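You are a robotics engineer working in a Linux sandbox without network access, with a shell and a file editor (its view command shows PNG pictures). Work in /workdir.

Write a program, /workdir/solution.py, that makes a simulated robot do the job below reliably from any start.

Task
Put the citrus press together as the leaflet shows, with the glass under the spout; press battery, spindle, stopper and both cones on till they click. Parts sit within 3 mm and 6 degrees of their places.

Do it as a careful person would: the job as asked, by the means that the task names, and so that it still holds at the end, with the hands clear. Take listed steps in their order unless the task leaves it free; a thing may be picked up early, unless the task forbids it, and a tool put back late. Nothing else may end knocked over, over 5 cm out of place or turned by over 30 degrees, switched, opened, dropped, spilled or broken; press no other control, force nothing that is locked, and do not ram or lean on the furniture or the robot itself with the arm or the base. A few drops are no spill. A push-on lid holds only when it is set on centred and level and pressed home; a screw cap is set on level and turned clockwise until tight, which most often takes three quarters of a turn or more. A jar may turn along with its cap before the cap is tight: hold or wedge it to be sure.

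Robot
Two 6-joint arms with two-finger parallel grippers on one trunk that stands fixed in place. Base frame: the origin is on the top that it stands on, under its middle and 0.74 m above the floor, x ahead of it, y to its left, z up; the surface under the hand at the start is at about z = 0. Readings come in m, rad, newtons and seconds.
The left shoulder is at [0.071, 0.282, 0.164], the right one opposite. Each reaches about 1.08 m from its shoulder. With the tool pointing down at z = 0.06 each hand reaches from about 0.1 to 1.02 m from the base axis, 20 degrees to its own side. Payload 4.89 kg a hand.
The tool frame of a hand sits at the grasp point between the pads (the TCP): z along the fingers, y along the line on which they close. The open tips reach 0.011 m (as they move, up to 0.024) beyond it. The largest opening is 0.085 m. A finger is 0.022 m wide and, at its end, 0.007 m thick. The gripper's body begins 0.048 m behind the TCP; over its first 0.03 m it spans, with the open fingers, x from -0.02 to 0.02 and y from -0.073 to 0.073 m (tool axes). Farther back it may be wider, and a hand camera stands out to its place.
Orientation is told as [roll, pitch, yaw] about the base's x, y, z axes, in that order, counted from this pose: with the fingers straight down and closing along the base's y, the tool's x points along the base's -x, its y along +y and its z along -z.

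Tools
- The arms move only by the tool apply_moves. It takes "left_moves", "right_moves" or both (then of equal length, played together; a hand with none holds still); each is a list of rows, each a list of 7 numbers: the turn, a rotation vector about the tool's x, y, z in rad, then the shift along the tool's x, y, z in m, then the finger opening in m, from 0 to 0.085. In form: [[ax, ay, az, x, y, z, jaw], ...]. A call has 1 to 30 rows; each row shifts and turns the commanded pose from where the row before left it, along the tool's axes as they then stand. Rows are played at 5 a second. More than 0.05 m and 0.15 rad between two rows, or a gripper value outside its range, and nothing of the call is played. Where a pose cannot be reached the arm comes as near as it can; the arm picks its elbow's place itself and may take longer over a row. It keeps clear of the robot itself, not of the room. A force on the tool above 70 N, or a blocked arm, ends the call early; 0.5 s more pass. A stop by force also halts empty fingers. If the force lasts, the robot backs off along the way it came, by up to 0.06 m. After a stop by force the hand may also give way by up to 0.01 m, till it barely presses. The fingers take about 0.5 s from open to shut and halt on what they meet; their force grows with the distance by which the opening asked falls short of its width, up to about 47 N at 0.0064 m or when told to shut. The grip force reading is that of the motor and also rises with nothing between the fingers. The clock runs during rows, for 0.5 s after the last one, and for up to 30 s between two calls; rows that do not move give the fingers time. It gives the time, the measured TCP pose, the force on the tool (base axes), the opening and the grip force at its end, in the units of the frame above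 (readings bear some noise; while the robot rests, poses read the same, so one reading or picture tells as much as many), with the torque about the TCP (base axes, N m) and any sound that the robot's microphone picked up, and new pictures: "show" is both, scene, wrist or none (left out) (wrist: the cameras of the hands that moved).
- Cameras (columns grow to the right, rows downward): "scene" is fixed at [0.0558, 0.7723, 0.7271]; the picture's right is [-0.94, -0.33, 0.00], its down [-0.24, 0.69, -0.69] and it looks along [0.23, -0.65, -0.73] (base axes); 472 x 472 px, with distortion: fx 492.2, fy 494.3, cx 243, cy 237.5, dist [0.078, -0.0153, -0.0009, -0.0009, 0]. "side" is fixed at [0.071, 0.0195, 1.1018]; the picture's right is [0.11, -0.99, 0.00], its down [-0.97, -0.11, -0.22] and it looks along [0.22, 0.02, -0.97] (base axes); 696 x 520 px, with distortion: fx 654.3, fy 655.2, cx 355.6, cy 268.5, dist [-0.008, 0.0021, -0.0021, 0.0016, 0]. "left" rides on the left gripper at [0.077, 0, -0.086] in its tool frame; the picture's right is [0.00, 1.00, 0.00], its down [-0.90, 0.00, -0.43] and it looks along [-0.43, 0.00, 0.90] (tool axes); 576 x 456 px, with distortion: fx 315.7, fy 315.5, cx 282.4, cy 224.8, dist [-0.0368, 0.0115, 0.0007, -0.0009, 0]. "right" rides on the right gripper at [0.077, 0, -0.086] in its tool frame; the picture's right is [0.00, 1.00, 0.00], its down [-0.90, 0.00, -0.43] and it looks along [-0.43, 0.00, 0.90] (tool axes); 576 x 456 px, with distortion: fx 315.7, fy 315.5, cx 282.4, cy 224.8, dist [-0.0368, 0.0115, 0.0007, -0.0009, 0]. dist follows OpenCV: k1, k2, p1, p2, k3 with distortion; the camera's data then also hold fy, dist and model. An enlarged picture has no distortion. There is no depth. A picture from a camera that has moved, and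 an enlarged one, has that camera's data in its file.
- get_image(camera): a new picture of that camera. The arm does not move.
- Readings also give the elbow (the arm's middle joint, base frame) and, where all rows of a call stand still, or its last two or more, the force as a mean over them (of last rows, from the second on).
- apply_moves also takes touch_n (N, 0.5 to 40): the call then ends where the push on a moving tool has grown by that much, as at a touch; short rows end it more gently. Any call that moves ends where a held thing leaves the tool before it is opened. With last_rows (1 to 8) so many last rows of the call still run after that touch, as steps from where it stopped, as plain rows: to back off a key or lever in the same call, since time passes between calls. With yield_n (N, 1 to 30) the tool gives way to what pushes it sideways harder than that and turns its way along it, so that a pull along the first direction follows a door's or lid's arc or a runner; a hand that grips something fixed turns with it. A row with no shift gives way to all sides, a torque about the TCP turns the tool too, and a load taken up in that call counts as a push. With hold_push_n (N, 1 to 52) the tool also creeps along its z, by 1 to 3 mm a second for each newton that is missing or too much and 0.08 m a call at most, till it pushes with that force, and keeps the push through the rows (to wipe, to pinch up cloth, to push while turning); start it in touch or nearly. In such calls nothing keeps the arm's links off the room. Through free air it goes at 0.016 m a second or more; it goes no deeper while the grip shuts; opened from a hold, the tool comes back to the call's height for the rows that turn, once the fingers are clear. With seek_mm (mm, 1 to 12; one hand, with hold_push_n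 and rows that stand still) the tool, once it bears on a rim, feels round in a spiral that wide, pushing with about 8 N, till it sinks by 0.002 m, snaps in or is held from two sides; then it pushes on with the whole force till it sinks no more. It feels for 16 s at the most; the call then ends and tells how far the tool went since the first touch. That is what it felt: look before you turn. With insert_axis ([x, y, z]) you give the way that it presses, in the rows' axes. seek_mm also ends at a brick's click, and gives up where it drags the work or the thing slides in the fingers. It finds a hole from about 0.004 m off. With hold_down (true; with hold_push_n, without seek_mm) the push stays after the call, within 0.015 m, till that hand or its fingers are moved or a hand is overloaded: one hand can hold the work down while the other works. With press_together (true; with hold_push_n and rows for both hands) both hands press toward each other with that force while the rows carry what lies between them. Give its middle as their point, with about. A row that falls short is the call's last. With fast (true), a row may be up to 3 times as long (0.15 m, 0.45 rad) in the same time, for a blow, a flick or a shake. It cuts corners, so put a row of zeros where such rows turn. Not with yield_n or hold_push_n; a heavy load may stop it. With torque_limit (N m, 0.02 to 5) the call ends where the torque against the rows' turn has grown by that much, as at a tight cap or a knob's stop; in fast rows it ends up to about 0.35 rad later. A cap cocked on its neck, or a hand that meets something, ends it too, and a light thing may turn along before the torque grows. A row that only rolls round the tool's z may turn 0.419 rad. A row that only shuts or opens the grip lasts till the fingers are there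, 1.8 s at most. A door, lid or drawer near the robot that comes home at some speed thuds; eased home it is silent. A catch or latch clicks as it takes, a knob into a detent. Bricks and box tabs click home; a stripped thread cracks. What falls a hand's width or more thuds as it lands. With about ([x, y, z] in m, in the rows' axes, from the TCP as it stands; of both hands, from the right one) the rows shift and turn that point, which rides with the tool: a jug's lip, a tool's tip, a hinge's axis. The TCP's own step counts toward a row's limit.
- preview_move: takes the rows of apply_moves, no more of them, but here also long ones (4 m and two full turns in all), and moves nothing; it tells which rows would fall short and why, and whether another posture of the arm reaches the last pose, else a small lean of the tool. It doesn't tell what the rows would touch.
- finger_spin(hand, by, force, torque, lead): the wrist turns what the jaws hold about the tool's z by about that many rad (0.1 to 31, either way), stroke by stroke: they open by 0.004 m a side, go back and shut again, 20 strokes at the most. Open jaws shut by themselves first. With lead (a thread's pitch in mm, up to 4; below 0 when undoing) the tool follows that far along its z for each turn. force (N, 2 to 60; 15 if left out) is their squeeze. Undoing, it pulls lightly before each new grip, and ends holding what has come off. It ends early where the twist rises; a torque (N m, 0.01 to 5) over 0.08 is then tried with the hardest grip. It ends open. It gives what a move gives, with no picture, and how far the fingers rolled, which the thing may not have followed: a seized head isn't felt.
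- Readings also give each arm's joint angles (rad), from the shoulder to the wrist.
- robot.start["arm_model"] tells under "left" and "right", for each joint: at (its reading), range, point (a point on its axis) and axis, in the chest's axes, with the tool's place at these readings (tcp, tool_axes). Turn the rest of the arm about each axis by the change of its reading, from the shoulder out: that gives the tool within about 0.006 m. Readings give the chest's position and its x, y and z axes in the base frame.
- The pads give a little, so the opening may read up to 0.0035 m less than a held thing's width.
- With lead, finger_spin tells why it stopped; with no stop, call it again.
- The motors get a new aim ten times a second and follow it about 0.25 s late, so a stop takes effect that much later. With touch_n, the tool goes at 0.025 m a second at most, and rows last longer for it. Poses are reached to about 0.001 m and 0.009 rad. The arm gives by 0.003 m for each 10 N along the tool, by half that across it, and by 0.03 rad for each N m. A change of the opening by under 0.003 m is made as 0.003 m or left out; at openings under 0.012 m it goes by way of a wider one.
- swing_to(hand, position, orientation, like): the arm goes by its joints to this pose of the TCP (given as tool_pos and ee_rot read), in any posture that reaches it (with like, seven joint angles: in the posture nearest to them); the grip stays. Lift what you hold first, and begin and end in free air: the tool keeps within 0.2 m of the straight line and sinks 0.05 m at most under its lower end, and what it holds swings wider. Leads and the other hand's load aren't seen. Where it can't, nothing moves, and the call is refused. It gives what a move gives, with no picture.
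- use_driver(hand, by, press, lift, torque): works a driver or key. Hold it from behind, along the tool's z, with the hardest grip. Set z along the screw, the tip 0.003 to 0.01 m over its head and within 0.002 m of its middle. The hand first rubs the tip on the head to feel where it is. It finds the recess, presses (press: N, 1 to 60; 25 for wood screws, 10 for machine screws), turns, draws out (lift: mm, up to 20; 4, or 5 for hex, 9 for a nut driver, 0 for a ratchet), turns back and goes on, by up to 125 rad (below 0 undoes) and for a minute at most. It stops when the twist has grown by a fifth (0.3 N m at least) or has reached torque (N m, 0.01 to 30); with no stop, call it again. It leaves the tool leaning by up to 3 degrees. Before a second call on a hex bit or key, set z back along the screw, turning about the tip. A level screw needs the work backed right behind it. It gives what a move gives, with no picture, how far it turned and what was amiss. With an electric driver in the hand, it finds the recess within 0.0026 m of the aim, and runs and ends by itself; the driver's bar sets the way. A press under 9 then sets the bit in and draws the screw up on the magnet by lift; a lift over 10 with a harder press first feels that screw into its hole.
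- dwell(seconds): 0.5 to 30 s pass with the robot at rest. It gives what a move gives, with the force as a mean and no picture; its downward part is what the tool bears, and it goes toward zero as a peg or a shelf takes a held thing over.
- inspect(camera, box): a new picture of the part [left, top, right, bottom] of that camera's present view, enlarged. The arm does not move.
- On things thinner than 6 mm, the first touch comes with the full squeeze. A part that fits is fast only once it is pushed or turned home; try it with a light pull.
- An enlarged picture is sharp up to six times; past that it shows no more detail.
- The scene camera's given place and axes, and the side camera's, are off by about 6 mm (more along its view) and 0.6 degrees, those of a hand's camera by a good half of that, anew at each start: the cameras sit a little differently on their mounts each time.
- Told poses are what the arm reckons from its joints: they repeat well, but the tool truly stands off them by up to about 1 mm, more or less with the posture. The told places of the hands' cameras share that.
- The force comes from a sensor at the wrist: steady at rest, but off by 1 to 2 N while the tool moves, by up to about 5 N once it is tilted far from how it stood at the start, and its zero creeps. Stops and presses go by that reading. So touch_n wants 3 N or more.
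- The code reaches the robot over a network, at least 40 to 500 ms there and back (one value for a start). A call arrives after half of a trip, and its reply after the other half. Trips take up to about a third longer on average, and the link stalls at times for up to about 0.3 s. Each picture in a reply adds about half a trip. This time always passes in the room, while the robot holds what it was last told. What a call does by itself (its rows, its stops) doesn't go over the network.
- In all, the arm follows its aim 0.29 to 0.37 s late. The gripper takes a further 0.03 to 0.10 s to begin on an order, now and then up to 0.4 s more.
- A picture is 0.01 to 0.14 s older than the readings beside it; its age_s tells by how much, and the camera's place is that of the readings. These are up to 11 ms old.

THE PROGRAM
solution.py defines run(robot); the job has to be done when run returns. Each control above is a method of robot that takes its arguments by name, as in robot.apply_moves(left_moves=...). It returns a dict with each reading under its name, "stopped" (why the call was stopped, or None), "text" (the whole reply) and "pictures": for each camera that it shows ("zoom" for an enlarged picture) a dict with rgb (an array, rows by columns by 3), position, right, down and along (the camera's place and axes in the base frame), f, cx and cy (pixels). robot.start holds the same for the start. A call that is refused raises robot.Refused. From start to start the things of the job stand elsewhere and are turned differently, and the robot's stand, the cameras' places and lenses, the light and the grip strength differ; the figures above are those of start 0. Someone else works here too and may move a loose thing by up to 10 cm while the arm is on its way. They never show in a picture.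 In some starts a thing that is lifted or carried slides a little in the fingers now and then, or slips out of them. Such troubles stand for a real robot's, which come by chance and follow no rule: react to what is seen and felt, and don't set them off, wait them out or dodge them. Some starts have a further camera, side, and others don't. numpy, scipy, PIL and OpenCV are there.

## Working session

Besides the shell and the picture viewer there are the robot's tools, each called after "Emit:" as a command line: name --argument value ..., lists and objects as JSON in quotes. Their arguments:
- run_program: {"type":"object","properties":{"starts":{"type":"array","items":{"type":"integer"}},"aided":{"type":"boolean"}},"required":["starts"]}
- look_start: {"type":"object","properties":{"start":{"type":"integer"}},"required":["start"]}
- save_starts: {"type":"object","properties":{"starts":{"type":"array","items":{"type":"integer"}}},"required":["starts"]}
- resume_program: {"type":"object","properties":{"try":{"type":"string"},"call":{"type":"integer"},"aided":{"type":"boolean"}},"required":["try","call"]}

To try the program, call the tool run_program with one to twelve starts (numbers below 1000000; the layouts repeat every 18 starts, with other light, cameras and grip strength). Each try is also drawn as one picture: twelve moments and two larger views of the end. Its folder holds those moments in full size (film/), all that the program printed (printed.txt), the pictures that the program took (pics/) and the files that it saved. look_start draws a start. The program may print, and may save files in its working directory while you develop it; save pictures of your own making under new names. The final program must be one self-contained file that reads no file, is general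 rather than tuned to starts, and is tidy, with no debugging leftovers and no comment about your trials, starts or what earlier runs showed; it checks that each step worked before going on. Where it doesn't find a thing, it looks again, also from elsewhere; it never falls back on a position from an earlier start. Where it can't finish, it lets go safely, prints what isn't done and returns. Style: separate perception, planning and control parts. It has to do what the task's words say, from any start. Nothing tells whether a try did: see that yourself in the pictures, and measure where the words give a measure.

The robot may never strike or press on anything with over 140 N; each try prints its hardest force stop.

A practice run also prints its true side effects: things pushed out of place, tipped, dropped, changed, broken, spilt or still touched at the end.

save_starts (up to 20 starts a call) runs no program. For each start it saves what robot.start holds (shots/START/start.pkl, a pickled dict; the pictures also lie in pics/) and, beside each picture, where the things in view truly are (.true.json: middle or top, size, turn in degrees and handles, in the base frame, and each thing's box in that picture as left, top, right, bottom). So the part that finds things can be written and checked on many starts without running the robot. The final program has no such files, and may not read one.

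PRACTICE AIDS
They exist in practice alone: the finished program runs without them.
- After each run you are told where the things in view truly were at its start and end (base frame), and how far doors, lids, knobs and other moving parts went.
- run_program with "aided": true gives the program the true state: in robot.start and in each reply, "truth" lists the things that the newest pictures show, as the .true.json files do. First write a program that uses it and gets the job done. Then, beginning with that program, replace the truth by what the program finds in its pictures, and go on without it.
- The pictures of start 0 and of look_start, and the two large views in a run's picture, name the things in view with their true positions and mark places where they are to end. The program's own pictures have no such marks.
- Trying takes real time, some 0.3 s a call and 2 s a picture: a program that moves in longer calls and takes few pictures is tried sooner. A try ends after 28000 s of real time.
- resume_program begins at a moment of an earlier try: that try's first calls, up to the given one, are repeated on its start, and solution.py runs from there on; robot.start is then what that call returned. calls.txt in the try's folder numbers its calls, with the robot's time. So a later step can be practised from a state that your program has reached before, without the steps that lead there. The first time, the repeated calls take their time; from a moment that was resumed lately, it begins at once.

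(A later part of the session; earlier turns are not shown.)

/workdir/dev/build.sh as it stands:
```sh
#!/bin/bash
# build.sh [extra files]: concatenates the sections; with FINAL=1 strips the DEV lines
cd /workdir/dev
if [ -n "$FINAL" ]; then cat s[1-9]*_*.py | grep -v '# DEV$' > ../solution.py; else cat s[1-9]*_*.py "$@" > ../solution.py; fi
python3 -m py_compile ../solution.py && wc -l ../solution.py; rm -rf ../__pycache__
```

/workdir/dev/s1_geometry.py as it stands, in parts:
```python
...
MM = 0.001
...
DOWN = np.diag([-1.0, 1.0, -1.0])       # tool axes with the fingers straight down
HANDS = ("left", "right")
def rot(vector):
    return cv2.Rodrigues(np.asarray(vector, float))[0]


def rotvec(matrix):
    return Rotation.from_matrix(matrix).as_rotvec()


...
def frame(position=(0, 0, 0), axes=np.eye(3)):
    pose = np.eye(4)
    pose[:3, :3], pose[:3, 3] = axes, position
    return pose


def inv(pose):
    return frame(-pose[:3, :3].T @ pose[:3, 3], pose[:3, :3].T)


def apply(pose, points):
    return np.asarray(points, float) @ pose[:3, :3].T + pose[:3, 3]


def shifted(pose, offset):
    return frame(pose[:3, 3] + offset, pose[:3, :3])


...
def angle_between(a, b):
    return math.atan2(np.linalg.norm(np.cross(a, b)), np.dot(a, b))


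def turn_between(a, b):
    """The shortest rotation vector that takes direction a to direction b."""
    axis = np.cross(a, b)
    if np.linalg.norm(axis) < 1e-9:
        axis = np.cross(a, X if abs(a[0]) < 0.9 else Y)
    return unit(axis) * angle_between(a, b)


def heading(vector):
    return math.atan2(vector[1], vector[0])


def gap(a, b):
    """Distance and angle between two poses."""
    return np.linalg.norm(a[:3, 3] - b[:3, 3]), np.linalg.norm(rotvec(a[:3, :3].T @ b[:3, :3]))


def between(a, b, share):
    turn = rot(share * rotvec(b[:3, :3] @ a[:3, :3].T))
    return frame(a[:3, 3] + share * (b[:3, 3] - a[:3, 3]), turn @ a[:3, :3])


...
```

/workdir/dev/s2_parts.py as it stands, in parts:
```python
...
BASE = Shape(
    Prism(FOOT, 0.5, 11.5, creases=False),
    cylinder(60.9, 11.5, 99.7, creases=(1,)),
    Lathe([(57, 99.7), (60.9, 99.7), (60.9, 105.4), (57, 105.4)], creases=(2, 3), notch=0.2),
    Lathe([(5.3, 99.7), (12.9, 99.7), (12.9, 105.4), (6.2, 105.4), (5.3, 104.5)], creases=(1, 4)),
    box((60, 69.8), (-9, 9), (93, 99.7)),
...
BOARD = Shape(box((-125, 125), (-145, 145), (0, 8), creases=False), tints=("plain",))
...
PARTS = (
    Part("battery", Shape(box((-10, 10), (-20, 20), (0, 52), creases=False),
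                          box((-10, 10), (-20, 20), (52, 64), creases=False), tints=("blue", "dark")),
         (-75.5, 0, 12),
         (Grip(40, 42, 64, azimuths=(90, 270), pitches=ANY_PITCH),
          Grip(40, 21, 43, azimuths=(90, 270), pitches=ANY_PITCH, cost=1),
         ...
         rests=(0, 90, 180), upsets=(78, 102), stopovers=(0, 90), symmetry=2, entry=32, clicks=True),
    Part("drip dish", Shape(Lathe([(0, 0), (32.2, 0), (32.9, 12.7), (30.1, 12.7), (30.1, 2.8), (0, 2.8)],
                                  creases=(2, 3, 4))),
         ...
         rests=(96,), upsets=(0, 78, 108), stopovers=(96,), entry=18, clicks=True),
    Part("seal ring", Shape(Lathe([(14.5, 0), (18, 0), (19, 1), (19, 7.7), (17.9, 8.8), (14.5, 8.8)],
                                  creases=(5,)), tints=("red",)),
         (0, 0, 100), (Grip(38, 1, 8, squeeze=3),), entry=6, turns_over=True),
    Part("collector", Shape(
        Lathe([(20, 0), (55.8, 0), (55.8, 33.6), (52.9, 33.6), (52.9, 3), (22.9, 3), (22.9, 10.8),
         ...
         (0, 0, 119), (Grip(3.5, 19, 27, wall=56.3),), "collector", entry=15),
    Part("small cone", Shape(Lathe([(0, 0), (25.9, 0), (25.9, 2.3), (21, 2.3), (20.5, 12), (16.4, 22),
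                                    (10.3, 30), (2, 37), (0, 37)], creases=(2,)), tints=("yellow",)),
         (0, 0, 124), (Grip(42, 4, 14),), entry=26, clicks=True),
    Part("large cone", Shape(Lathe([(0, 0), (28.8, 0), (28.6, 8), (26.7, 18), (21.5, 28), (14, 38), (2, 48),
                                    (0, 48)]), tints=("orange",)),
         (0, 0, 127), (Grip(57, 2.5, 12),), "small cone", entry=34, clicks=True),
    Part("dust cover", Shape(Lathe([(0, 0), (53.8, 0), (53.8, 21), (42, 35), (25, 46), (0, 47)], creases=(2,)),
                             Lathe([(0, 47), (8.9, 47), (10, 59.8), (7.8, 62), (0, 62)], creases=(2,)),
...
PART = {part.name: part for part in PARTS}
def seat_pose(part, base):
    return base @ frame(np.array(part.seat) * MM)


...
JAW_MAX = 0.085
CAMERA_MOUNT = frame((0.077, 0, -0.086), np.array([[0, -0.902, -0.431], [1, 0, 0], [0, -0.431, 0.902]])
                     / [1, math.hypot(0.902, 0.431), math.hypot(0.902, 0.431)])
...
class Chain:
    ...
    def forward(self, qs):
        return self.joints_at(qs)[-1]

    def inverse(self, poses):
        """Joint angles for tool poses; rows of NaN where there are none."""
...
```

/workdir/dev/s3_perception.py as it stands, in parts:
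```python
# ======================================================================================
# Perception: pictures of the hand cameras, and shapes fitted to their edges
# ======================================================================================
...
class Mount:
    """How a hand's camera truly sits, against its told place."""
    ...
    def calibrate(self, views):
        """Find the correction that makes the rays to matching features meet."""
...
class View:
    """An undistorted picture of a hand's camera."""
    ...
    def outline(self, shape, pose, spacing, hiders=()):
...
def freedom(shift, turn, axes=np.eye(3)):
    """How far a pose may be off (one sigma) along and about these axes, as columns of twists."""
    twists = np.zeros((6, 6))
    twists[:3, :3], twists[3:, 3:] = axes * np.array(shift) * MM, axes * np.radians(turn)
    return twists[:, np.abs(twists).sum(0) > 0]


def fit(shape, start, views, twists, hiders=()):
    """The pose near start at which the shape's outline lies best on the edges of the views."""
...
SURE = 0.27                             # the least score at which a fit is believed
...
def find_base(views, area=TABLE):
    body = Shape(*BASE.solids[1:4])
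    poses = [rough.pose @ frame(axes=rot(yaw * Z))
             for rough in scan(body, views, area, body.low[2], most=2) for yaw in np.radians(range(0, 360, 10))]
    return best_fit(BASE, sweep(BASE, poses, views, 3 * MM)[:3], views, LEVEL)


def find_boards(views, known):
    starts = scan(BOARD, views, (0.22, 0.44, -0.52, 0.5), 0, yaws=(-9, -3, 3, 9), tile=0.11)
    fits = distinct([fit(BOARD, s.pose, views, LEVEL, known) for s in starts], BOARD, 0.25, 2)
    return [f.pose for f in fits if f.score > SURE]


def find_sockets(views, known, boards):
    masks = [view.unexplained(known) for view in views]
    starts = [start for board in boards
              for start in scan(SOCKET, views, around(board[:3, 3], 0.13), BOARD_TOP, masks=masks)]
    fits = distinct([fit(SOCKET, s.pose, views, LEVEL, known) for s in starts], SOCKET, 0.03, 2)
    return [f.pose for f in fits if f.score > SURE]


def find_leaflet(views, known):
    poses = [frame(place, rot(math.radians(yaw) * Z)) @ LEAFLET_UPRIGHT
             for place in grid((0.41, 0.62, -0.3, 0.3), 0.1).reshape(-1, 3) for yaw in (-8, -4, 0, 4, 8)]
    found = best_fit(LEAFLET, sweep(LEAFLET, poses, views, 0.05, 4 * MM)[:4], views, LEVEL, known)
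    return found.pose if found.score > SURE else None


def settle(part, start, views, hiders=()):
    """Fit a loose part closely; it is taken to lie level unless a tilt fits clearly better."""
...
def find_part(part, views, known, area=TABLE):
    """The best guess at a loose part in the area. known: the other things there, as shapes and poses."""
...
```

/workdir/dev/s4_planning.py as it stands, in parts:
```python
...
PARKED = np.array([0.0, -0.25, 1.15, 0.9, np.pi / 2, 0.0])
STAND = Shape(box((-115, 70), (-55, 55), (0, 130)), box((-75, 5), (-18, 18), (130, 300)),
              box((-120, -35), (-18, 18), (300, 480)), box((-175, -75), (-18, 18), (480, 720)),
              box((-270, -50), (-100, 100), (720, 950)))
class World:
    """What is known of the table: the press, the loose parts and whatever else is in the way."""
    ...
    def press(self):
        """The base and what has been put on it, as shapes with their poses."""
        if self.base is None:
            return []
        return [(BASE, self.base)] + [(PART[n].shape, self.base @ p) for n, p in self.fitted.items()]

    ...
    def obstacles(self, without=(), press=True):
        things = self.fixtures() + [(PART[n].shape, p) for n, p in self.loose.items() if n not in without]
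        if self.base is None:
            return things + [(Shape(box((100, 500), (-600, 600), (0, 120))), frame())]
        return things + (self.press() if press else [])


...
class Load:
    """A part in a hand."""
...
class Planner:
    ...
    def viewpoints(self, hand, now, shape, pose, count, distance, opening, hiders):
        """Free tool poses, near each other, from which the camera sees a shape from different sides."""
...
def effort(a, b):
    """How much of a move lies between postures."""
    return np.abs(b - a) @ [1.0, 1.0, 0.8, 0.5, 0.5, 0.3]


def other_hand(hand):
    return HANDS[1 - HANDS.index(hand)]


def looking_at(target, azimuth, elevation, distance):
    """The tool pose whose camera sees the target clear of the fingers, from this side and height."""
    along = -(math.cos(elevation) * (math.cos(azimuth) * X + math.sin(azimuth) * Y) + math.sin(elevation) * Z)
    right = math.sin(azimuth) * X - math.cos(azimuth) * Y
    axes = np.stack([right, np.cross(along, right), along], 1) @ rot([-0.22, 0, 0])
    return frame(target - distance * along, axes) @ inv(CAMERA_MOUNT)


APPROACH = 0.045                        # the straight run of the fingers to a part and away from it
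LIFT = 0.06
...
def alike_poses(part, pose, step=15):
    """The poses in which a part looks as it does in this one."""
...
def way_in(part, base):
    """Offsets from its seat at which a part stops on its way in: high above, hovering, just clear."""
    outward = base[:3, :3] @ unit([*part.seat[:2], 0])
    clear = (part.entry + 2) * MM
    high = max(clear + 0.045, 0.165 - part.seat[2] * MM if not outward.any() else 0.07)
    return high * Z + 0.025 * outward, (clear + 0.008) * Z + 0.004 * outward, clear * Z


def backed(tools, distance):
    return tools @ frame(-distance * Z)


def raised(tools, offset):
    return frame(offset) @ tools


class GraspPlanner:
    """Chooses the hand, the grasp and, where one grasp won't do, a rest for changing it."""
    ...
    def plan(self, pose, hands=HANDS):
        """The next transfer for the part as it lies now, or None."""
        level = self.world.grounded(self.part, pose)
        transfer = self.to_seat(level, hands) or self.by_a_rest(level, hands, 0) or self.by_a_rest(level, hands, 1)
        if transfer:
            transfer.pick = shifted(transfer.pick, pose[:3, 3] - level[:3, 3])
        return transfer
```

```bash
cd /workdir/dev; cat > s5_control.py <<'E'


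# ======================================================================================
# Control: one arm with its gripper and its camera
# ======================================================================================

class Setback(Exception):
    """A step didn't go as planned; it may be tried again."""


class Arm:
    ROW_SHIFT, ROW_TURN = 0.048, 0.145

    def __init__(self, robot, hand, chain):
        self.robot, self.hand, self.chain = robot, hand, chain
        self.mount, self.lens = Mount(), robot.start["pictures"][hand]
        self.jaw, self.load = JAW_MAX, None
        self.heard_click = False
        self.note(robot.start)
        self.aim = self.pose

    def note(self, reply):
        self.reply = reply
        turn = Rotation.from_euler("xyz", reply[f"{self.hand}_ee_rot"]).as_matrix()
        self.pose = frame(reply[f"{self.hand}_tool_pos"], turn @ DOWN)
        self.joints = np.delete(np.array(reply[f"{self.hand}_joint angles"], float), 2)
        self.force = np.array(reply[f"{self.hand}_force"], float)
        self.opening = reply[f"{self.hand}_opening"]
        self.heard_click |= "click" in reply["text"].lower()
        return reply

    def play(self, poses, **options):
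        """Command a run of tool poses, one a row. Returns why it was stopped, or None."""
        for first in range(0, len(poses), 30):
            rows = []
            for pose in poses[first:first + 30]:
                step = inv(self.aim) @ pose
                rows.append([*rotvec(step[:3, :3]).tolist(), *step[:3, 3].tolist(), float(self.jaw)])
                self.aim = pose
            reply = self.note(self.robot.apply_moves(**{f"{self.hand}_moves": rows}, **options))
            trace(self, rows, options, reply)  # DEV
            distance, angle = gap(self.aim, self.pose)
            if reply["stopped"] or distance > 0.02 or angle > 0.1:
                self.aim = self.pose
                return reply["stopped"] or "the arm fell short"
        return None

    def line(self, goal, step=ROW_SHIFT, **options):
        distance, angle = gap(self.aim, goal)
        count = max(1, math.ceil(distance / step), math.ceil(angle / self.ROW_TURN))
        return self.play([between(self.aim, goal, (k + 1) / count) for k in range(count)], **options)

    def feel(self, goal, force=6.0, step=5 * MM):
        """Go straight to goal, slowly, and stop at a touch."""
        return self.line(goal, step, touch_n=force)

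    def hone(self, goal):
        """Take out what the arm falls short of a pose in free air."""
        for _ in range(2):
            distance, angle = gap(goal, self.pose)
            if distance > 0.25 * MM or angle > 0.004:
                self.line(goal @ inv(self.pose) @ self.aim)

    def follow(self, postures, goal):
        """Go through postures by the joints and end at the tool pose goal."""
        corners = [self.joints, *postures]
        fine = self.chain.forward(np.concatenate([np.linspace(a, b, 2 + int(np.abs(b - a).max() / 0.008))
                                                  for a, b in zip(corners, corners[1:])]))
        poses = [self.aim]
        for last, pose in zip(fine, [*fine[1:], goal]):
            distance, angle = gap(poses[-1], pose)
            if distance > self.ROW_SHIFT or angle > self.ROW_TURN:
                poses.append(last)
        return self.play(poses[1:] + [goal])

    def set_jaw(self, opening):
        self.jaw = min(max(opening, 0.0), JAW_MAX)
        return self.play([self.aim] * 2)

    def look(self, points=None):
        """A picture that just holds these points; without any, of all that the fingers leave open."""
        height, width = self.lens["rgb"].shape[:2]
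        size = np.array([width, height], float)
        low, high = size * [0.16, 0], size * [0.83, 0.667]
        if points is not None:
            local = apply(inv(self.pose @ CAMERA_MOUNT), points)
            pixels = local[:, :2] / np.maximum(local[:, 2:], 0.02) * self.lens["f"] + [self.lens["cx"], self.lens["cy"]]
            low, high = np.clip(pixels.min(0) - 22, 0, size), np.clip(pixels.max(0) + 22, 0, size)
        span = size * max(((high - low) / size).max(), 0.25)
        corner = np.clip((low + high - span) / 2, 0, size - span)
        reply = self.robot.inspect(camera=self.hand, box=[int(v) for v in (*corner, *(corner + span))])
        return View(reply["pictures"]["zoom"], self.mount, self.pose, self.opening)
E
cat > s6_job.py <<'E'


# ======================================================================================
# The job
# ======================================================================================

# Where the left camera looks for an overview: y of the target, azimuth, elevation, distance.
STATIONS = ((0.26, 180, 85, 0.48), (0.26, 105, 73, 0.47), (0.26, 265, 62, 0.47), (0.26, 180, 106, 0.48),
            (0.0, 180, 80, 0.48), (0.0, 92, 60, 0.47))
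SEARCH_ORDER = ("small cone", "large cone", "battery", "seal ring", "stopper", "collector", "sieve", "drip dish",
                "dust cover", "spindle", "glass")


def refit(shape, start, views, tight, loose, hiders=()):
    """Fit a shape that has most likely stayed near start, but may have moved."""
    near, far = (fit(shape, start, views, twists, hiders) for twists in (tight, loose))
    return fit(shape, far.pose, views, tight, hiders) if far.score > 1.12 * near.score + 0.01 else near


class Job:
    def __init__(self, robot):
        self.world = World()
        self.planner = Planner(self.world, robot.start)
        self.arms = {hand: Arm(robot, hand, self.planner.chains[hand]) for hand in HANDS}

    # ---- getting about

    def go(self, arm, goal):
        other = self.arms[other_hand(arm.hand)]
        posture = arm.chain.inverse(goal)[0]
        route = None if np.isnan(posture[0]) else self.planner.route(
            arm.hand, arm.joints, posture, arm.opening, arm.load, other.joints)
        if route is None:
            raise Setback("no free way for the arm")
        stop = arm.follow(route, goal)
        if stop:
            raise Setback(stop)

    def park(self, arm):
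        if effort(arm.joints, PARKED) > 0.1:
            self.go(arm, arm.chain.forward(PARKED)[0])

    def take_turn(self, hand):
        self.park(self.arms[other_hand(hand)])
        return self.arms[hand]

    # ---- finding things

    def overview(self, hand):
        arm, side, views = self.take_turn(hand), 1 if hand == "left" else -1, []
        for y, azimuth, elevation, distance in STATIONS:
            target = np.array([0.32, y if side > 0 or not y else -y - 0.07, 0])
            self.go(arm, looking_at(target, side * math.radians(azimuth), math.radians(elevation), distance))
            views.append(arm.look())
        return views

    def known(self, without=()):
        """What has been found and may hide things, as shapes with their poses."""
        return [thing for thing in self.world.obstacles(without) if thing[0] is not BOARD and thing[0] is not STAND]

    def survey(self):
        world, views = self.world, []
        for arm in self.arms.values():
            arm.line(shifted(arm.pose, 0.1 * Z))
        for arm in self.arms.values():
            arm.follow([PARKED], arm.chain.forward(PARKED)[0])
        for hand in HANDS:
            own = self.overview(hand)
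            self.arms[hand].mount.calibrate(own)
            views += own
        keep(views, "survey")  # DEV
        world.base = find_base(views).pose
        world.boards = find_boards(views, world.press())
        world.leaflet = find_leaflet(views, world.press())
        world.right_end = min([world.right_end] + [board[1, 3] - 0.36 for board in world.boards])
        for name in SEARCH_ORDER:
            if name == "spindle":
                world.sockets = find_sockets(views, self.known(), world.boards)
            found = find_part(PART[name], views, self.known())
            world.loose[name] = found.pose
            log(name, found.score, where(found.pose))  # DEV

    def examine(self, arm, shape, pose, hiders, count=2):
        """Close pictures of a shape from different sides."""
        views = []
        for tool in self.planner.viewpoints(arm.hand, arm.joints, shape, pose, count, 0.19 + shape.radius / 2,
                                            arm.opening, hiders):
            self.go(arm, tool)
            views.append(arm.look(apply(pose, shape.points)))
        return views

    # ---- taking a part

    def pick(self, part):
        """Take a loose part with the grasp that gets it on best. Returns the arm and the transfer."""
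        world, hiders = self.world, self.known(without=[part.name])
        transfer = GraspPlanner(self.planner, part).plan(world.loose[part.name])
        if transfer is None:
            raise Setback("no way to take it")
        arm = self.take_turn(transfer.hand)
        arm.jaw = JAW_MAX
        views = self.examine(arm, part.shape, world.loose[part.name], hiders)
        found = settle(part, world.loose[part.name], views, hiders)
        log("close look", found.score, where(found.pose), change(world.loose[part.name], found.pose))  # DEV
        snap(views, [(part.shape, found.pose)], part.name + " look")  # DEV
        if found.score < SURE:
            raise Setback("it isn't where it was")
        world.loose[part.name] = pose = found.pose
        transfer = GraspPlanner(self.planner, part).plan(pose, [arm.hand])
        if transfer is None:
            raise Setback("no way to take it")
        log("plan", show_transfer(transfer))  # DEV
        arm.jaw = transfer.opening
        self.go(arm, backed(transfer.pick, APPROACH))
        view = arm.look(apply(pose, part.shape.points))
        check = fit(part.shape, pose, [view], freedom((1, 1, 0.3), (0, 0, 1)), hiders)
        log("pre-grasp", check.score, change(pose, check.pose))  # DEV
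        snap([view], [(part.shape, check.pose)], part.name + " pre")  # DEV
        if check.score < 0.6 * SURE:
            raise Setback("it isn't where it was")
        grasp = check.pose @ inv(pose) @ transfer.pick
        stop = arm.feel(grasp)
        if stop and gap(arm.pose, grasp)[0] > 3 * MM:
            arm.line(backed(grasp, APPROACH))
            raise Setback("the fingers met something")
        width = transfer.grip.width * MM
        arm.set_jaw(width - transfer.grip.squeeze * MM)
        in_tool = inv(arm.pose) @ check.pose
        arm.load = Load(part, shifted(in_tool, (inv(transfer.pick) @ pose - in_tool)[1, 3] * Y))
        del world.loose[part.name]
        stop = arm.line(shifted(arm.aim, LIFT * Z), 0.012)
        if stop:
            raise Setback(stop)
        return arm, transfer

    def look_at_load(self, arm, view):
        """Measure anew how the part lies in the fingers."""
        load, axes = arm.load, view.tool[:3, :3]
        found = refit(load.part.shape, view.tool @ load.in_tool, [view], freedom((1, 0.6, 0.7), (1, 2, 1), axes),
                      freedom((5, 1, 5), (3, 10, 4), axes))
        log("in hand", found.score, found.count, change(load.in_tool, inv(view.tool) @ found.pose))  # DEV
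        if found.score < 0.6 * SURE:
            raise Setback("it isn't in the hand")
        load.in_tool = inv(view.tool) @ found.pose

    # ---- putting it on

    def seat_seen(self, part, views, hiders):
        """The part's seat, from the part that takes it as the views show that."""
        world = self.world
        fitted = [(PART[name].shape, world.base @ pose) for name, pose in world.fitted.items()]
        found = refit(BASE, world.base, views, freedom((1.5, 1.5, 1), (0, 0, 0.7)), freedom((6, 6, 1), (0, 0, 4)),
                      fitted + hiders)
        log("base", found.score, found.count, change(world.base, found.pose))  # DEV
        world.base = found.pose
        if part.onto == "base":
            return seat_pose(part, world.base)
        taker = PART[part.onto]
        others = [thing for thing in world.press() if thing[0] is not taker.shape]
        found = fit(taker.shape, world.base @ world.fitted[taker.name], views, freedom((1, 1, 0.5), (0, 0, 1)),
                    others + hiders)
        log(taker.name, found.score, found.count, change(world.base @ world.fitted[taker.name], found.pose))  # DEV
        return found.pose @ frame((np.array(part.seat) - taker.seat) * MM)

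    def tool_for(self, arm, seat):
        """The tool pose, turned least from the present one, that has the held part in its seat."""
        part, in_tool = arm.load.part, arm.load.in_tool
        held = arm.pose @ in_tool
        if part.turns_over and held[2, 2] < 0:
            held = held @ frame(part.height * Z, DOWN)
        if part.symmetry:
            goal = min(alike_poses(part, seat), key=lambda pose: gap(pose, held)[1])
        else:
            goal = frame(seat[:3, 3], rot(turn_between(held[:3, 2], seat[:3, 2])) @ held[:3, :3])
        return goal @ inv(held) @ arm.pose

    def insert(self, arm, transfer):
        part, views = arm.load.part, []
        high, hover, clear = way_in(part, self.world.base)
        self.go(arm, raised(transfer.place, high))
        for offset in (hover, clear):
            held = apply(arm.pose @ arm.load.in_tool, part.shape.points)
            near = apply(seat_pose(part, self.world.base), part.shape.points * [1, 1, 0])
            views.append(arm.look(np.r_[held, near, apply(self.world.base, BASE.solids[2].corners())]))
            self.look_at_load(arm, views[-1])
            loads = [(part.shape, view.tool @ arm.load.in_tool) for view in views]
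            seat = self.seat_seen(part, views, loads)
            snap(views[-1:], self.world.press() + loads[-1:], part.name + " hover")  # DEV
            goal = self.tool_for(arm, seat)
            if arm.feel(raised(goal, offset)):
                raise Setback("it met something on its way in")
        arm.hone(raised(goal, clear))
        arm.heard_click = False
        stop = arm.feel(shifted(arm.aim, -clear - 8 * MM * Z), 6, 3 * MM)
        log("touch", stop, "at", (arm.pose - goal)[:3, 3] / MM, "force", arm.force)  # DEV
        if part.clicks:
            for force in (12, 20, 30, 42, 52):
                if not arm.heard_click:
                    arm.feel(shifted(arm.aim, -0.02 * Z), max(3, min(40, force - arm.force[2])), 2 * MM)
                    log("press", force, "at", (arm.pose - goal)[:3, 3] / MM, "force", arm.force, arm.heard_click)  # DEV
        arm.line(shifted(arm.aim, max(arm.force[2] - 2, 0) * 0.25 * MM * Z))
        self.let_go(arm, transfer)
        self.world.fitted[part.name] = inv(self.world.base) @ seat

    def let_go(self, arm, transfer):
        arm.set_jaw(transfer.grip.release)
        arm.load = None
        arm.line(backed(arm.aim, APPROACH), 0.012)

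    def put_down(self, arm, transfer):
        part = arm.load.part
        self.go(arm, raised(transfer.place, LIFT * Z))
        view = arm.look(apply(arm.pose @ arm.load.in_tool, part.shape.points))
        self.look_at_load(arm, view)
        snap([view], [(part.shape, view.tool @ arm.load.in_tool)], part.name + " held")  # DEV
        goal = self.tool_for(arm, transfer.rest)
        arm.line(raised(goal, 0.012 * Z), 0.015)
        stop = arm.feel(raised(goal, -5 * MM * Z), 4, 2 * MM)
        log("down", stop, "at", (arm.pose - goal)[:3, 3] / MM, "force", arm.force)  # DEV
        self.world.loose[part.name] = arm.pose @ arm.load.in_tool
        self.let_go(arm, transfer)

    def verify(self, arm, part):
        world = self.world
        others = [thing for thing in self.known() if thing[0] is not part.shape]
        pose = world.base @ world.fitted[part.name]
        views = self.examine(arm, part.shape, pose, others)
        found = refit(part.shape, pose, views, freedom((1, 1, 2), (1, 1, 2)), freedom((4, 4, 6), (7, 7, 5)), others)
        world.fitted[part.name] = inv(world.base) @ found.pose
        log("seated", found.score, where(world.fitted[part.name]))  # DEV
        snap(views, [(part.shape, found.pose)], part.name + " seated")  # DEV

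    def assemble(self, part):
        log("=====", part.name)  # DEV
        while part.name not in self.world.fitted:
            arm, transfer = self.pick(part)
            if transfer.rest is None:
                self.insert(arm, transfer)
                self.verify(arm, part)
            else:
                self.put_down(arm, transfer)


def run(robot):
    job = Job(robot)
    try:
        job.survey()
        for part in PARTS:
            job.assemble(part)
    except Setback as setback:
        print("Not done:", setback)
    finish_dev(job)  # DEV
E
cat > dev.py <<'E'


import pickle, time as _time
np.set_printoptions(precision=2, suppress=True, linewidth=170)
_LOG = open("log.txt", "w", buffering=1); _TR = open("trace.txt", "w", buffering=1); _N = [0, 0, 0.0]; _KEPT = []; _T0 = _time.time()
def log(*a):
    print("%4d %5.0f" % (_N[1], _N[2]), *["%.2f" % x if isinstance(x, (float, np.floating)) else x for x in a], file=_LOG)
def trace(arm, rows, options, reply):
    _N[1] += 1; _N[2] = reply["time"]
    extra = {k: v for k, v in reply.items() if not k.startswith(("left_", "right_", "chest")) and k not in ("text", "pictures", "time") and v is not None}
    print(_N[1], arm.hand, len(rows), options, "jaw %.1f open %.1f grip %.0f" % (arm.jaw / MM, arm.opening / MM, reply[arm.hand + "_grip_force"]),
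          "pos", arm.pose[:3, 3] / MM, "err", (arm.pose - arm.aim)[:3, 3] / MM, "F", arm.force, extra or "", file=_TR)
def where(p): return "%s tilt %.1f yaw %.1f" % (p[:3, 3] / MM, np.degrees(angle_between(p[:3, 2], Z)), np.degrees(heading(p[:3, 0])))
def change(a, b): return "d%s r%s" % (((b - a)[:3, 3] / MM).round(1), np.degrees(rotvec(b[:3, :3] @ a[:3, :3].T)).round(1))
def show_transfer(t): return "%s %.1f w%d open %.0f tilt %.0f/%.0f %s" % (t.hand, t.cost, t.grip.width, t.opening / MM, np.degrees(np.arccos(min(1, -t.pick[2, 2]))), np.degrees(np.arccos(min(1, -t.place[2, 2]))), "seat" if t.rest is None else "rest " + where(t.rest))
def keep(views, label, things=()):
    _KEPT.append(dict(label=label, things=[(next((p.name for p in PARTS if p.shape is s), "base" if s is BASE else "?"), T) for s, T in things],
                      views=[dict(png=cv2.imencode(".png", v.rgb)[1], f=v.focal, c=v.centre, told=v.told, corr=v.mount.correction, tool=v.tool, opening=v.opening) for v in views]))
def snap(views, things, label):
    keep(views, label, things)
    for v in views:
        im = v.rgb.copy(); im[v.open_area == 0] = im[v.open_area == 0] * 0.8 + [30, 0, 30]
        for sh, T in things:
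            for p in v.outline(sh, T, max(0.0012, sh.radius / 35), [t for t in things if t[0] is not sh]).pixels:
                cv2.circle(im, (int(p[0] * 8), int(p[1] * 8)), 6, (0, 255, 0), -1, cv2.LINE_AA, 3)
        _N[0] += 1; cv2.imwrite("v%03d_%s.jpg" % (_N[0], label.replace(" ", "_")), im[::-1, ::-1, ::-1])
def finish_dev(job):
    log("real time", _time.time() - _T0); pickle.dump(_KEPT, open("kept.pkl", "wb"))
E
cat > vm.py <<'E'
# vm.py RUN first last | RUN n n n ... : montage of debug pictures
import sys,glob,os
from PIL import Image,ImageDraw
import numpy as np
d=glob.glob(f'/workdir/runs/*{sys.argv[1]}*')[-1];fs=sorted(glob.glob(d+'/v*.jpg'));sel=[]
for a in sys.argv[2:]:
    if a[0].isdigit():
        lo,hi=(a.split('-')*2)[:2];sel+=[f for f in fs if int(lo)<=int(os.path.basename(f)[1:4])<=int(hi)]
    else: sel+=[f for f in fs if a in os.path.basename(f)]
n=len(sel);cols=min(n,2) if n<=4 else 3 if n<=9 else 4 if n<=16 else 5;w=576 if cols<3 else 1500//cols;h=w*456//576
M=Image.new('RGB',(w*cols,h*((n+cols-1)//cols)))
for k,f in enumerate(sel):
    a=np.asarray(Image.open(f))/255.;im=Image.fromarray((255*a**0.8).astype(np.uint8));im.thumbnail((w,h));ImageDraw.Draw(im).text((3,3),os.path.basename(f)[:-4],fill=(255,255,0));M.paste(im,(k%cols*w,k//cols*h))
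M.save('/tmp/m.png')
E
./build.sh dev.py
```

```text
1754 ../solution.py
```

Emit:
run_program --starts '[29]'

```text
start 29: the program ran to its end; ended at 91 s after 33 calls; force stops 0; side effects: none; picture: runs/007_start29/film.png
truly, at the start (base frame, m): citrus press base middle [0.297, -0.076, 0.053], turned 158.0 degrees; drip dish middle [0.243, -0.37, 0.015], turned -127.0 degrees; juice glass middle [0.455, -0.466, 0.044], turned 130.0 degrees; seal ring middle [0.243, 0.276, 0.013], turned 138.0 degrees; juice collector middle [0.38, 0.15, 0.025], turned -179.0 degrees; pulp sieve middle [0.4, 0.305, 0.022], turned -108.0 degrees; dust cover middle [0.402, -0.291, 0.039], turned -90.0 degrees; battery middle [0.27, -0.489, 0.04], turned -90.0 degrees; drive spindle middle [0.298, 0.243, 0.016], turned 23.0 degrees; spout stopper middle [0.257, 0.062, 0.02], turned -90.0 degrees; small cone middle [0.305, -0.242, 0.027], turned 92.0 degrees; large cone middle [0.204, -0.265, 0.03], turned -136.0 degrees; citrus press leaflet middle [0.587, -0.107, 0.133], turned -91.0 degrees; citrus press parts board middle [0.338, 0.204, 0.011], turned -89.0 degrees; citrus press parts board middle [0.34, -0.377, 0.004], turned -90.0 degrees
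truly, at the end (base frame, m): citrus press base middle [0.297, -0.076, 0.053], turned 158.0 degrees; drip dish middle [0.243, -0.37, 0.015], turned -127.0 degrees; juice glass middle [0.455, -0.466, 0.044], turned 130.0 degrees; seal ring middle [0.243, 0.276, 0.013], turned 138.0 degrees; juice collector middle [0.38, 0.15, 0.025], turned -179.0 degrees; pulp sieve middle [0.4, 0.305, 0.022], turned -108.0 degrees; dust cover middle [0.402, -0.291, 0.039], turned -90.0 degrees; battery middle [0.27, -0.489, 0.04], turned -90.0 degrees; drive spindle middle [0.298, 0.243, 0.016], turned 23.0 degrees; spout stopper middle [0.257, 0.062, 0.02], turned -90.0 degrees; small cone middle [0.305, -0.242, 0.027], turned 92.0 degrees; large cone middle [0.204, -0.265, 0.03], turned -136.0 degrees; citrus press parts board middle [0.34, -0.377, 0.004], turned -90.0 degrees
Not done: it isn't where it was
```

```bash
cd /workdir && ls && ls dev runs && wc -l dev/s*.py && cat runs/007_start29/log.txt | tail -40 && tail -20 runs/007_start29/trace.txt
```

```text
dev
pics
runs
shots
solution.py
start0
dev:
build.sh
cal.py
cal8.pkl
data.py
dev.py
ex1.py
ex2.py
ex3.py
lib0.py
load.py
m1.py
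m2.py
meas.py
mont.py
s1_geometry.py
s2_parts.py
s3_perception.py
s4_planning.py
s5_control.py
s6_job.py
sv.py
t.py
t2.py
t3.py
vm.py

runs:
002_start11
003_start8
004_start18
004_start19
004_start20
004_start21
004_start22
004_start23
004_start24
004_start25
004_start26
005_start27
005_start28
005_start29
005_start30
005_start31
005_start32
005_start33
005_start34
005_start35
006_start18
007_start29
  258 dev/s1_geometry.py
  249 dev/s2_parts.py
  454 dev/s3_perception.py
  421 dev/s4_planning.py
   92 dev/s5_control.py
  252 dev/s6_job.py
    5 dev/sv.py
 1731 total
  17    52 small cone 0.62 [ 304.7  -241.36    6.15] tilt 0.0 yaw -0.0
  17    52 large cone 0.50 [ 209.95 -264.49    4.41] tilt 15.6 yaw 0.1
  17    52 battery 0.36 [ 269.61 -487.56    8.45] tilt 0.0 yaw 90.7
  17    52 seal ring 0.67 [242.98 277.98   7.03] tilt 0.0 yaw 0.0
  17    52 stopper 0.76 [256.79  62.74   5.82] tilt 0.0 yaw -0.0
  17    52 collector 0.71 [396.26 151.27   6.64] tilt 0.0 yaw -179.0
  17    52 sieve 0.57 [399.44 306.75   6.03] tilt 0.0 yaw -0.0
  17    52 drip dish 0.65 [ 242.77 -368.74    6.25] tilt 0.0 yaw 0.0
  17    52 dust cover 0.47 [ 401.6  -290.36    8.79] tilt 0.0 yaw 0.0
  17    52 spindle 0.31 [268.81 232.45  17.95] tilt 96.0 yaw -170.6
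  17    52 glass 0.43 [ 453.5  -464.73    7.09] tilt 0.0 yaw 0.0
  17    52 ===== battery
  19    90 close look 0.25 [ 268.6  -488.62    3.93] tilt 0.0 yaw 90.4 d[-1.  -1.1 -4.5] r[-0.  -0.  -0.3]
  19    90 real time 87.33
1 left 3 {} jaw 85.0 open 85.2 grip 0 pos [526.9 193.2 380. ] err [ 0.2 -0.1  0. ] F [-0.5  0.5 -0.1] {"left joints allow a turn about the tool's z of": [3.142, -2.793]}
2 right 3 {} jaw 85.0 open 85.2 grip 0 pos [ 493.1 -267.1  423.5] err [-0.1  0.3 -0.4] F [ 0.2 -0.1 -0.2] {"right joints allow a turn about the tool's z of": [2.967, -2.967]}
3 left 7 {} jaw 85.0 open 85.2 grip 0 pos [362.  285.5 577.6] err [ 0.08 -0.4   0.24] F [-0.3  0.2 -0.3] {"left joints allow a turn about the tool's z of": [2.967, -2.967]}
4 right 5 {} jaw 85.0 open 85.2 grip 0 pos [ 361.4 -286.   577.2] err [-0.52  0.1  -0.16] F [0.5 0.  0. ] {"right joints allow a turn about the tool's z of": [2.967, -2.967]}
5 left 5 {} jaw 85.0 open 85.2 grip 0 pos [342.3 259.9 382.3] err [-0.26 -0.1  -0.07] F [-0.2 -0.1  0.3] {"left joints allow a turn about the tool's z of": [3.142, -2.967]}
6 left 10 {} jaw 85.0 open 85.2 grip 0 pos [305.5 312.1 368.8] err [-0.39 -0.55 -0.34] F [0.4 0.  0. ] {"left joints allow a turn about the tool's z of": [1.571, -4.538]}
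7 left 20 {} jaw 85.0 open 85.2 grip 0 pos [309.5 137.  351.9] err [ 0.3   0.47 -0.06] F [-0.5 -0.5  0.9] {"left joints allow a turn about the tool's z of": [5.061, -0.873]}
8 left 12 {} jaw 85.0 open 85.2 grip 0 pos [478.1 259.6 349. ] err [ 0.01 -0.4   0.11] F [-0.6 -0.3  0.5] {"left joints allow a turn about the tool's z of": [2.967, -2.967]}
9 left 7 {} jaw 85.0 open 85.2 grip 0 pos [309.2   0.2 382.8] err [ 0.06  0.2  -0.08] F [ 0.2  0.4 -0.3] {"left joints allow a turn about the tool's z of": [3.665, -2.269]}
10 left 12 {} jaw 85.0 open 85.2 grip 0 pos [315.2 136.1 347.8] err [-0.05  0.03  0.38] F [ 0.8  1.1 -0.5] {"left joints allow a turn about the tool's z of": [1.745, -4.189]}
11 left 12 {} jaw 85.0 open 85.2 grip 0 pos [362.3 286.1 577.8] err [0.38 0.2  0.44] F [ 0.2  0.3 -0.4] {"left joints allow a turn about the tool's z of": [2.967, -2.967]}
12 right 5 {} jaw 85.0 open 85.2 grip 0 pos [ 342.4 -330.2  382. ] err [-0.16 -0.2  -0.37] F [0.2 0.1 0.7] {"right joints allow a turn about the tool's z of": [3.142, -2.793]}
13 right 10 {} jaw 85.0 open 85.2 grip 0 pos [ 305.8 -382.4  368.8] err [-0.09  0.25 -0.34] F [ 0.1  0.5 -0.5] {"right joints allow a turn about the tool's z of": [4.712, -1.222]}
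14 right 20 {} jaw 85.0 open 85.2 grip 0 pos [ 309.4 -206.3  351.5] err [ 0.2   0.23 -0.46] F [ 0.  -0.1  0.7] {"right joints allow a turn about the tool's z of": [1.047, -4.887]}
15 right 12 {} jaw 85.0 open 85.2 grip 0 pos [ 477.6 -330.   348.7] err [-0.49  0.   -0.19] F [0.5 0.5 0.1] {"right joints allow a turn about the tool's z of": [3.142, -2.967]}
16 right 9 {} jaw 85.0 open 85.2 grip 0 pos [309.6   0.1 382.2] err [ 0.46  0.1  -0.68] F [-0.2 -0.1 -0.1] {"right joints allow a turn about the tool's z of": [2.269, -3.665]}
17 right 12 {} jaw 85.0 open 85.2 grip 0 pos [ 314.8 -135.4  346.9] err [-0.45  0.67 -0.52] F [-0.2  0.  -1. ] {"right joints allow a turn about the tool's z of": [4.189, -1.745]}
18 right 9 {} jaw 85.0 open 85.2 grip 0 pos [ 304.7 -457.5  153.2] err [-0.25  0.41 -0.17] F [0.4 0.6 0.6] {"right joints allow a turn about the tool's z of": [4.189, -1.745]}
19 right 21 {} jaw 85.0 open 85.2 grip 0 pos [ 291.6 -449.7  154.7] err [0.35 0.39 0.21] F [1.1 0.4 1.6] {"right joints allow a turn about the tool's z of": [1.047, -5.061]}
```

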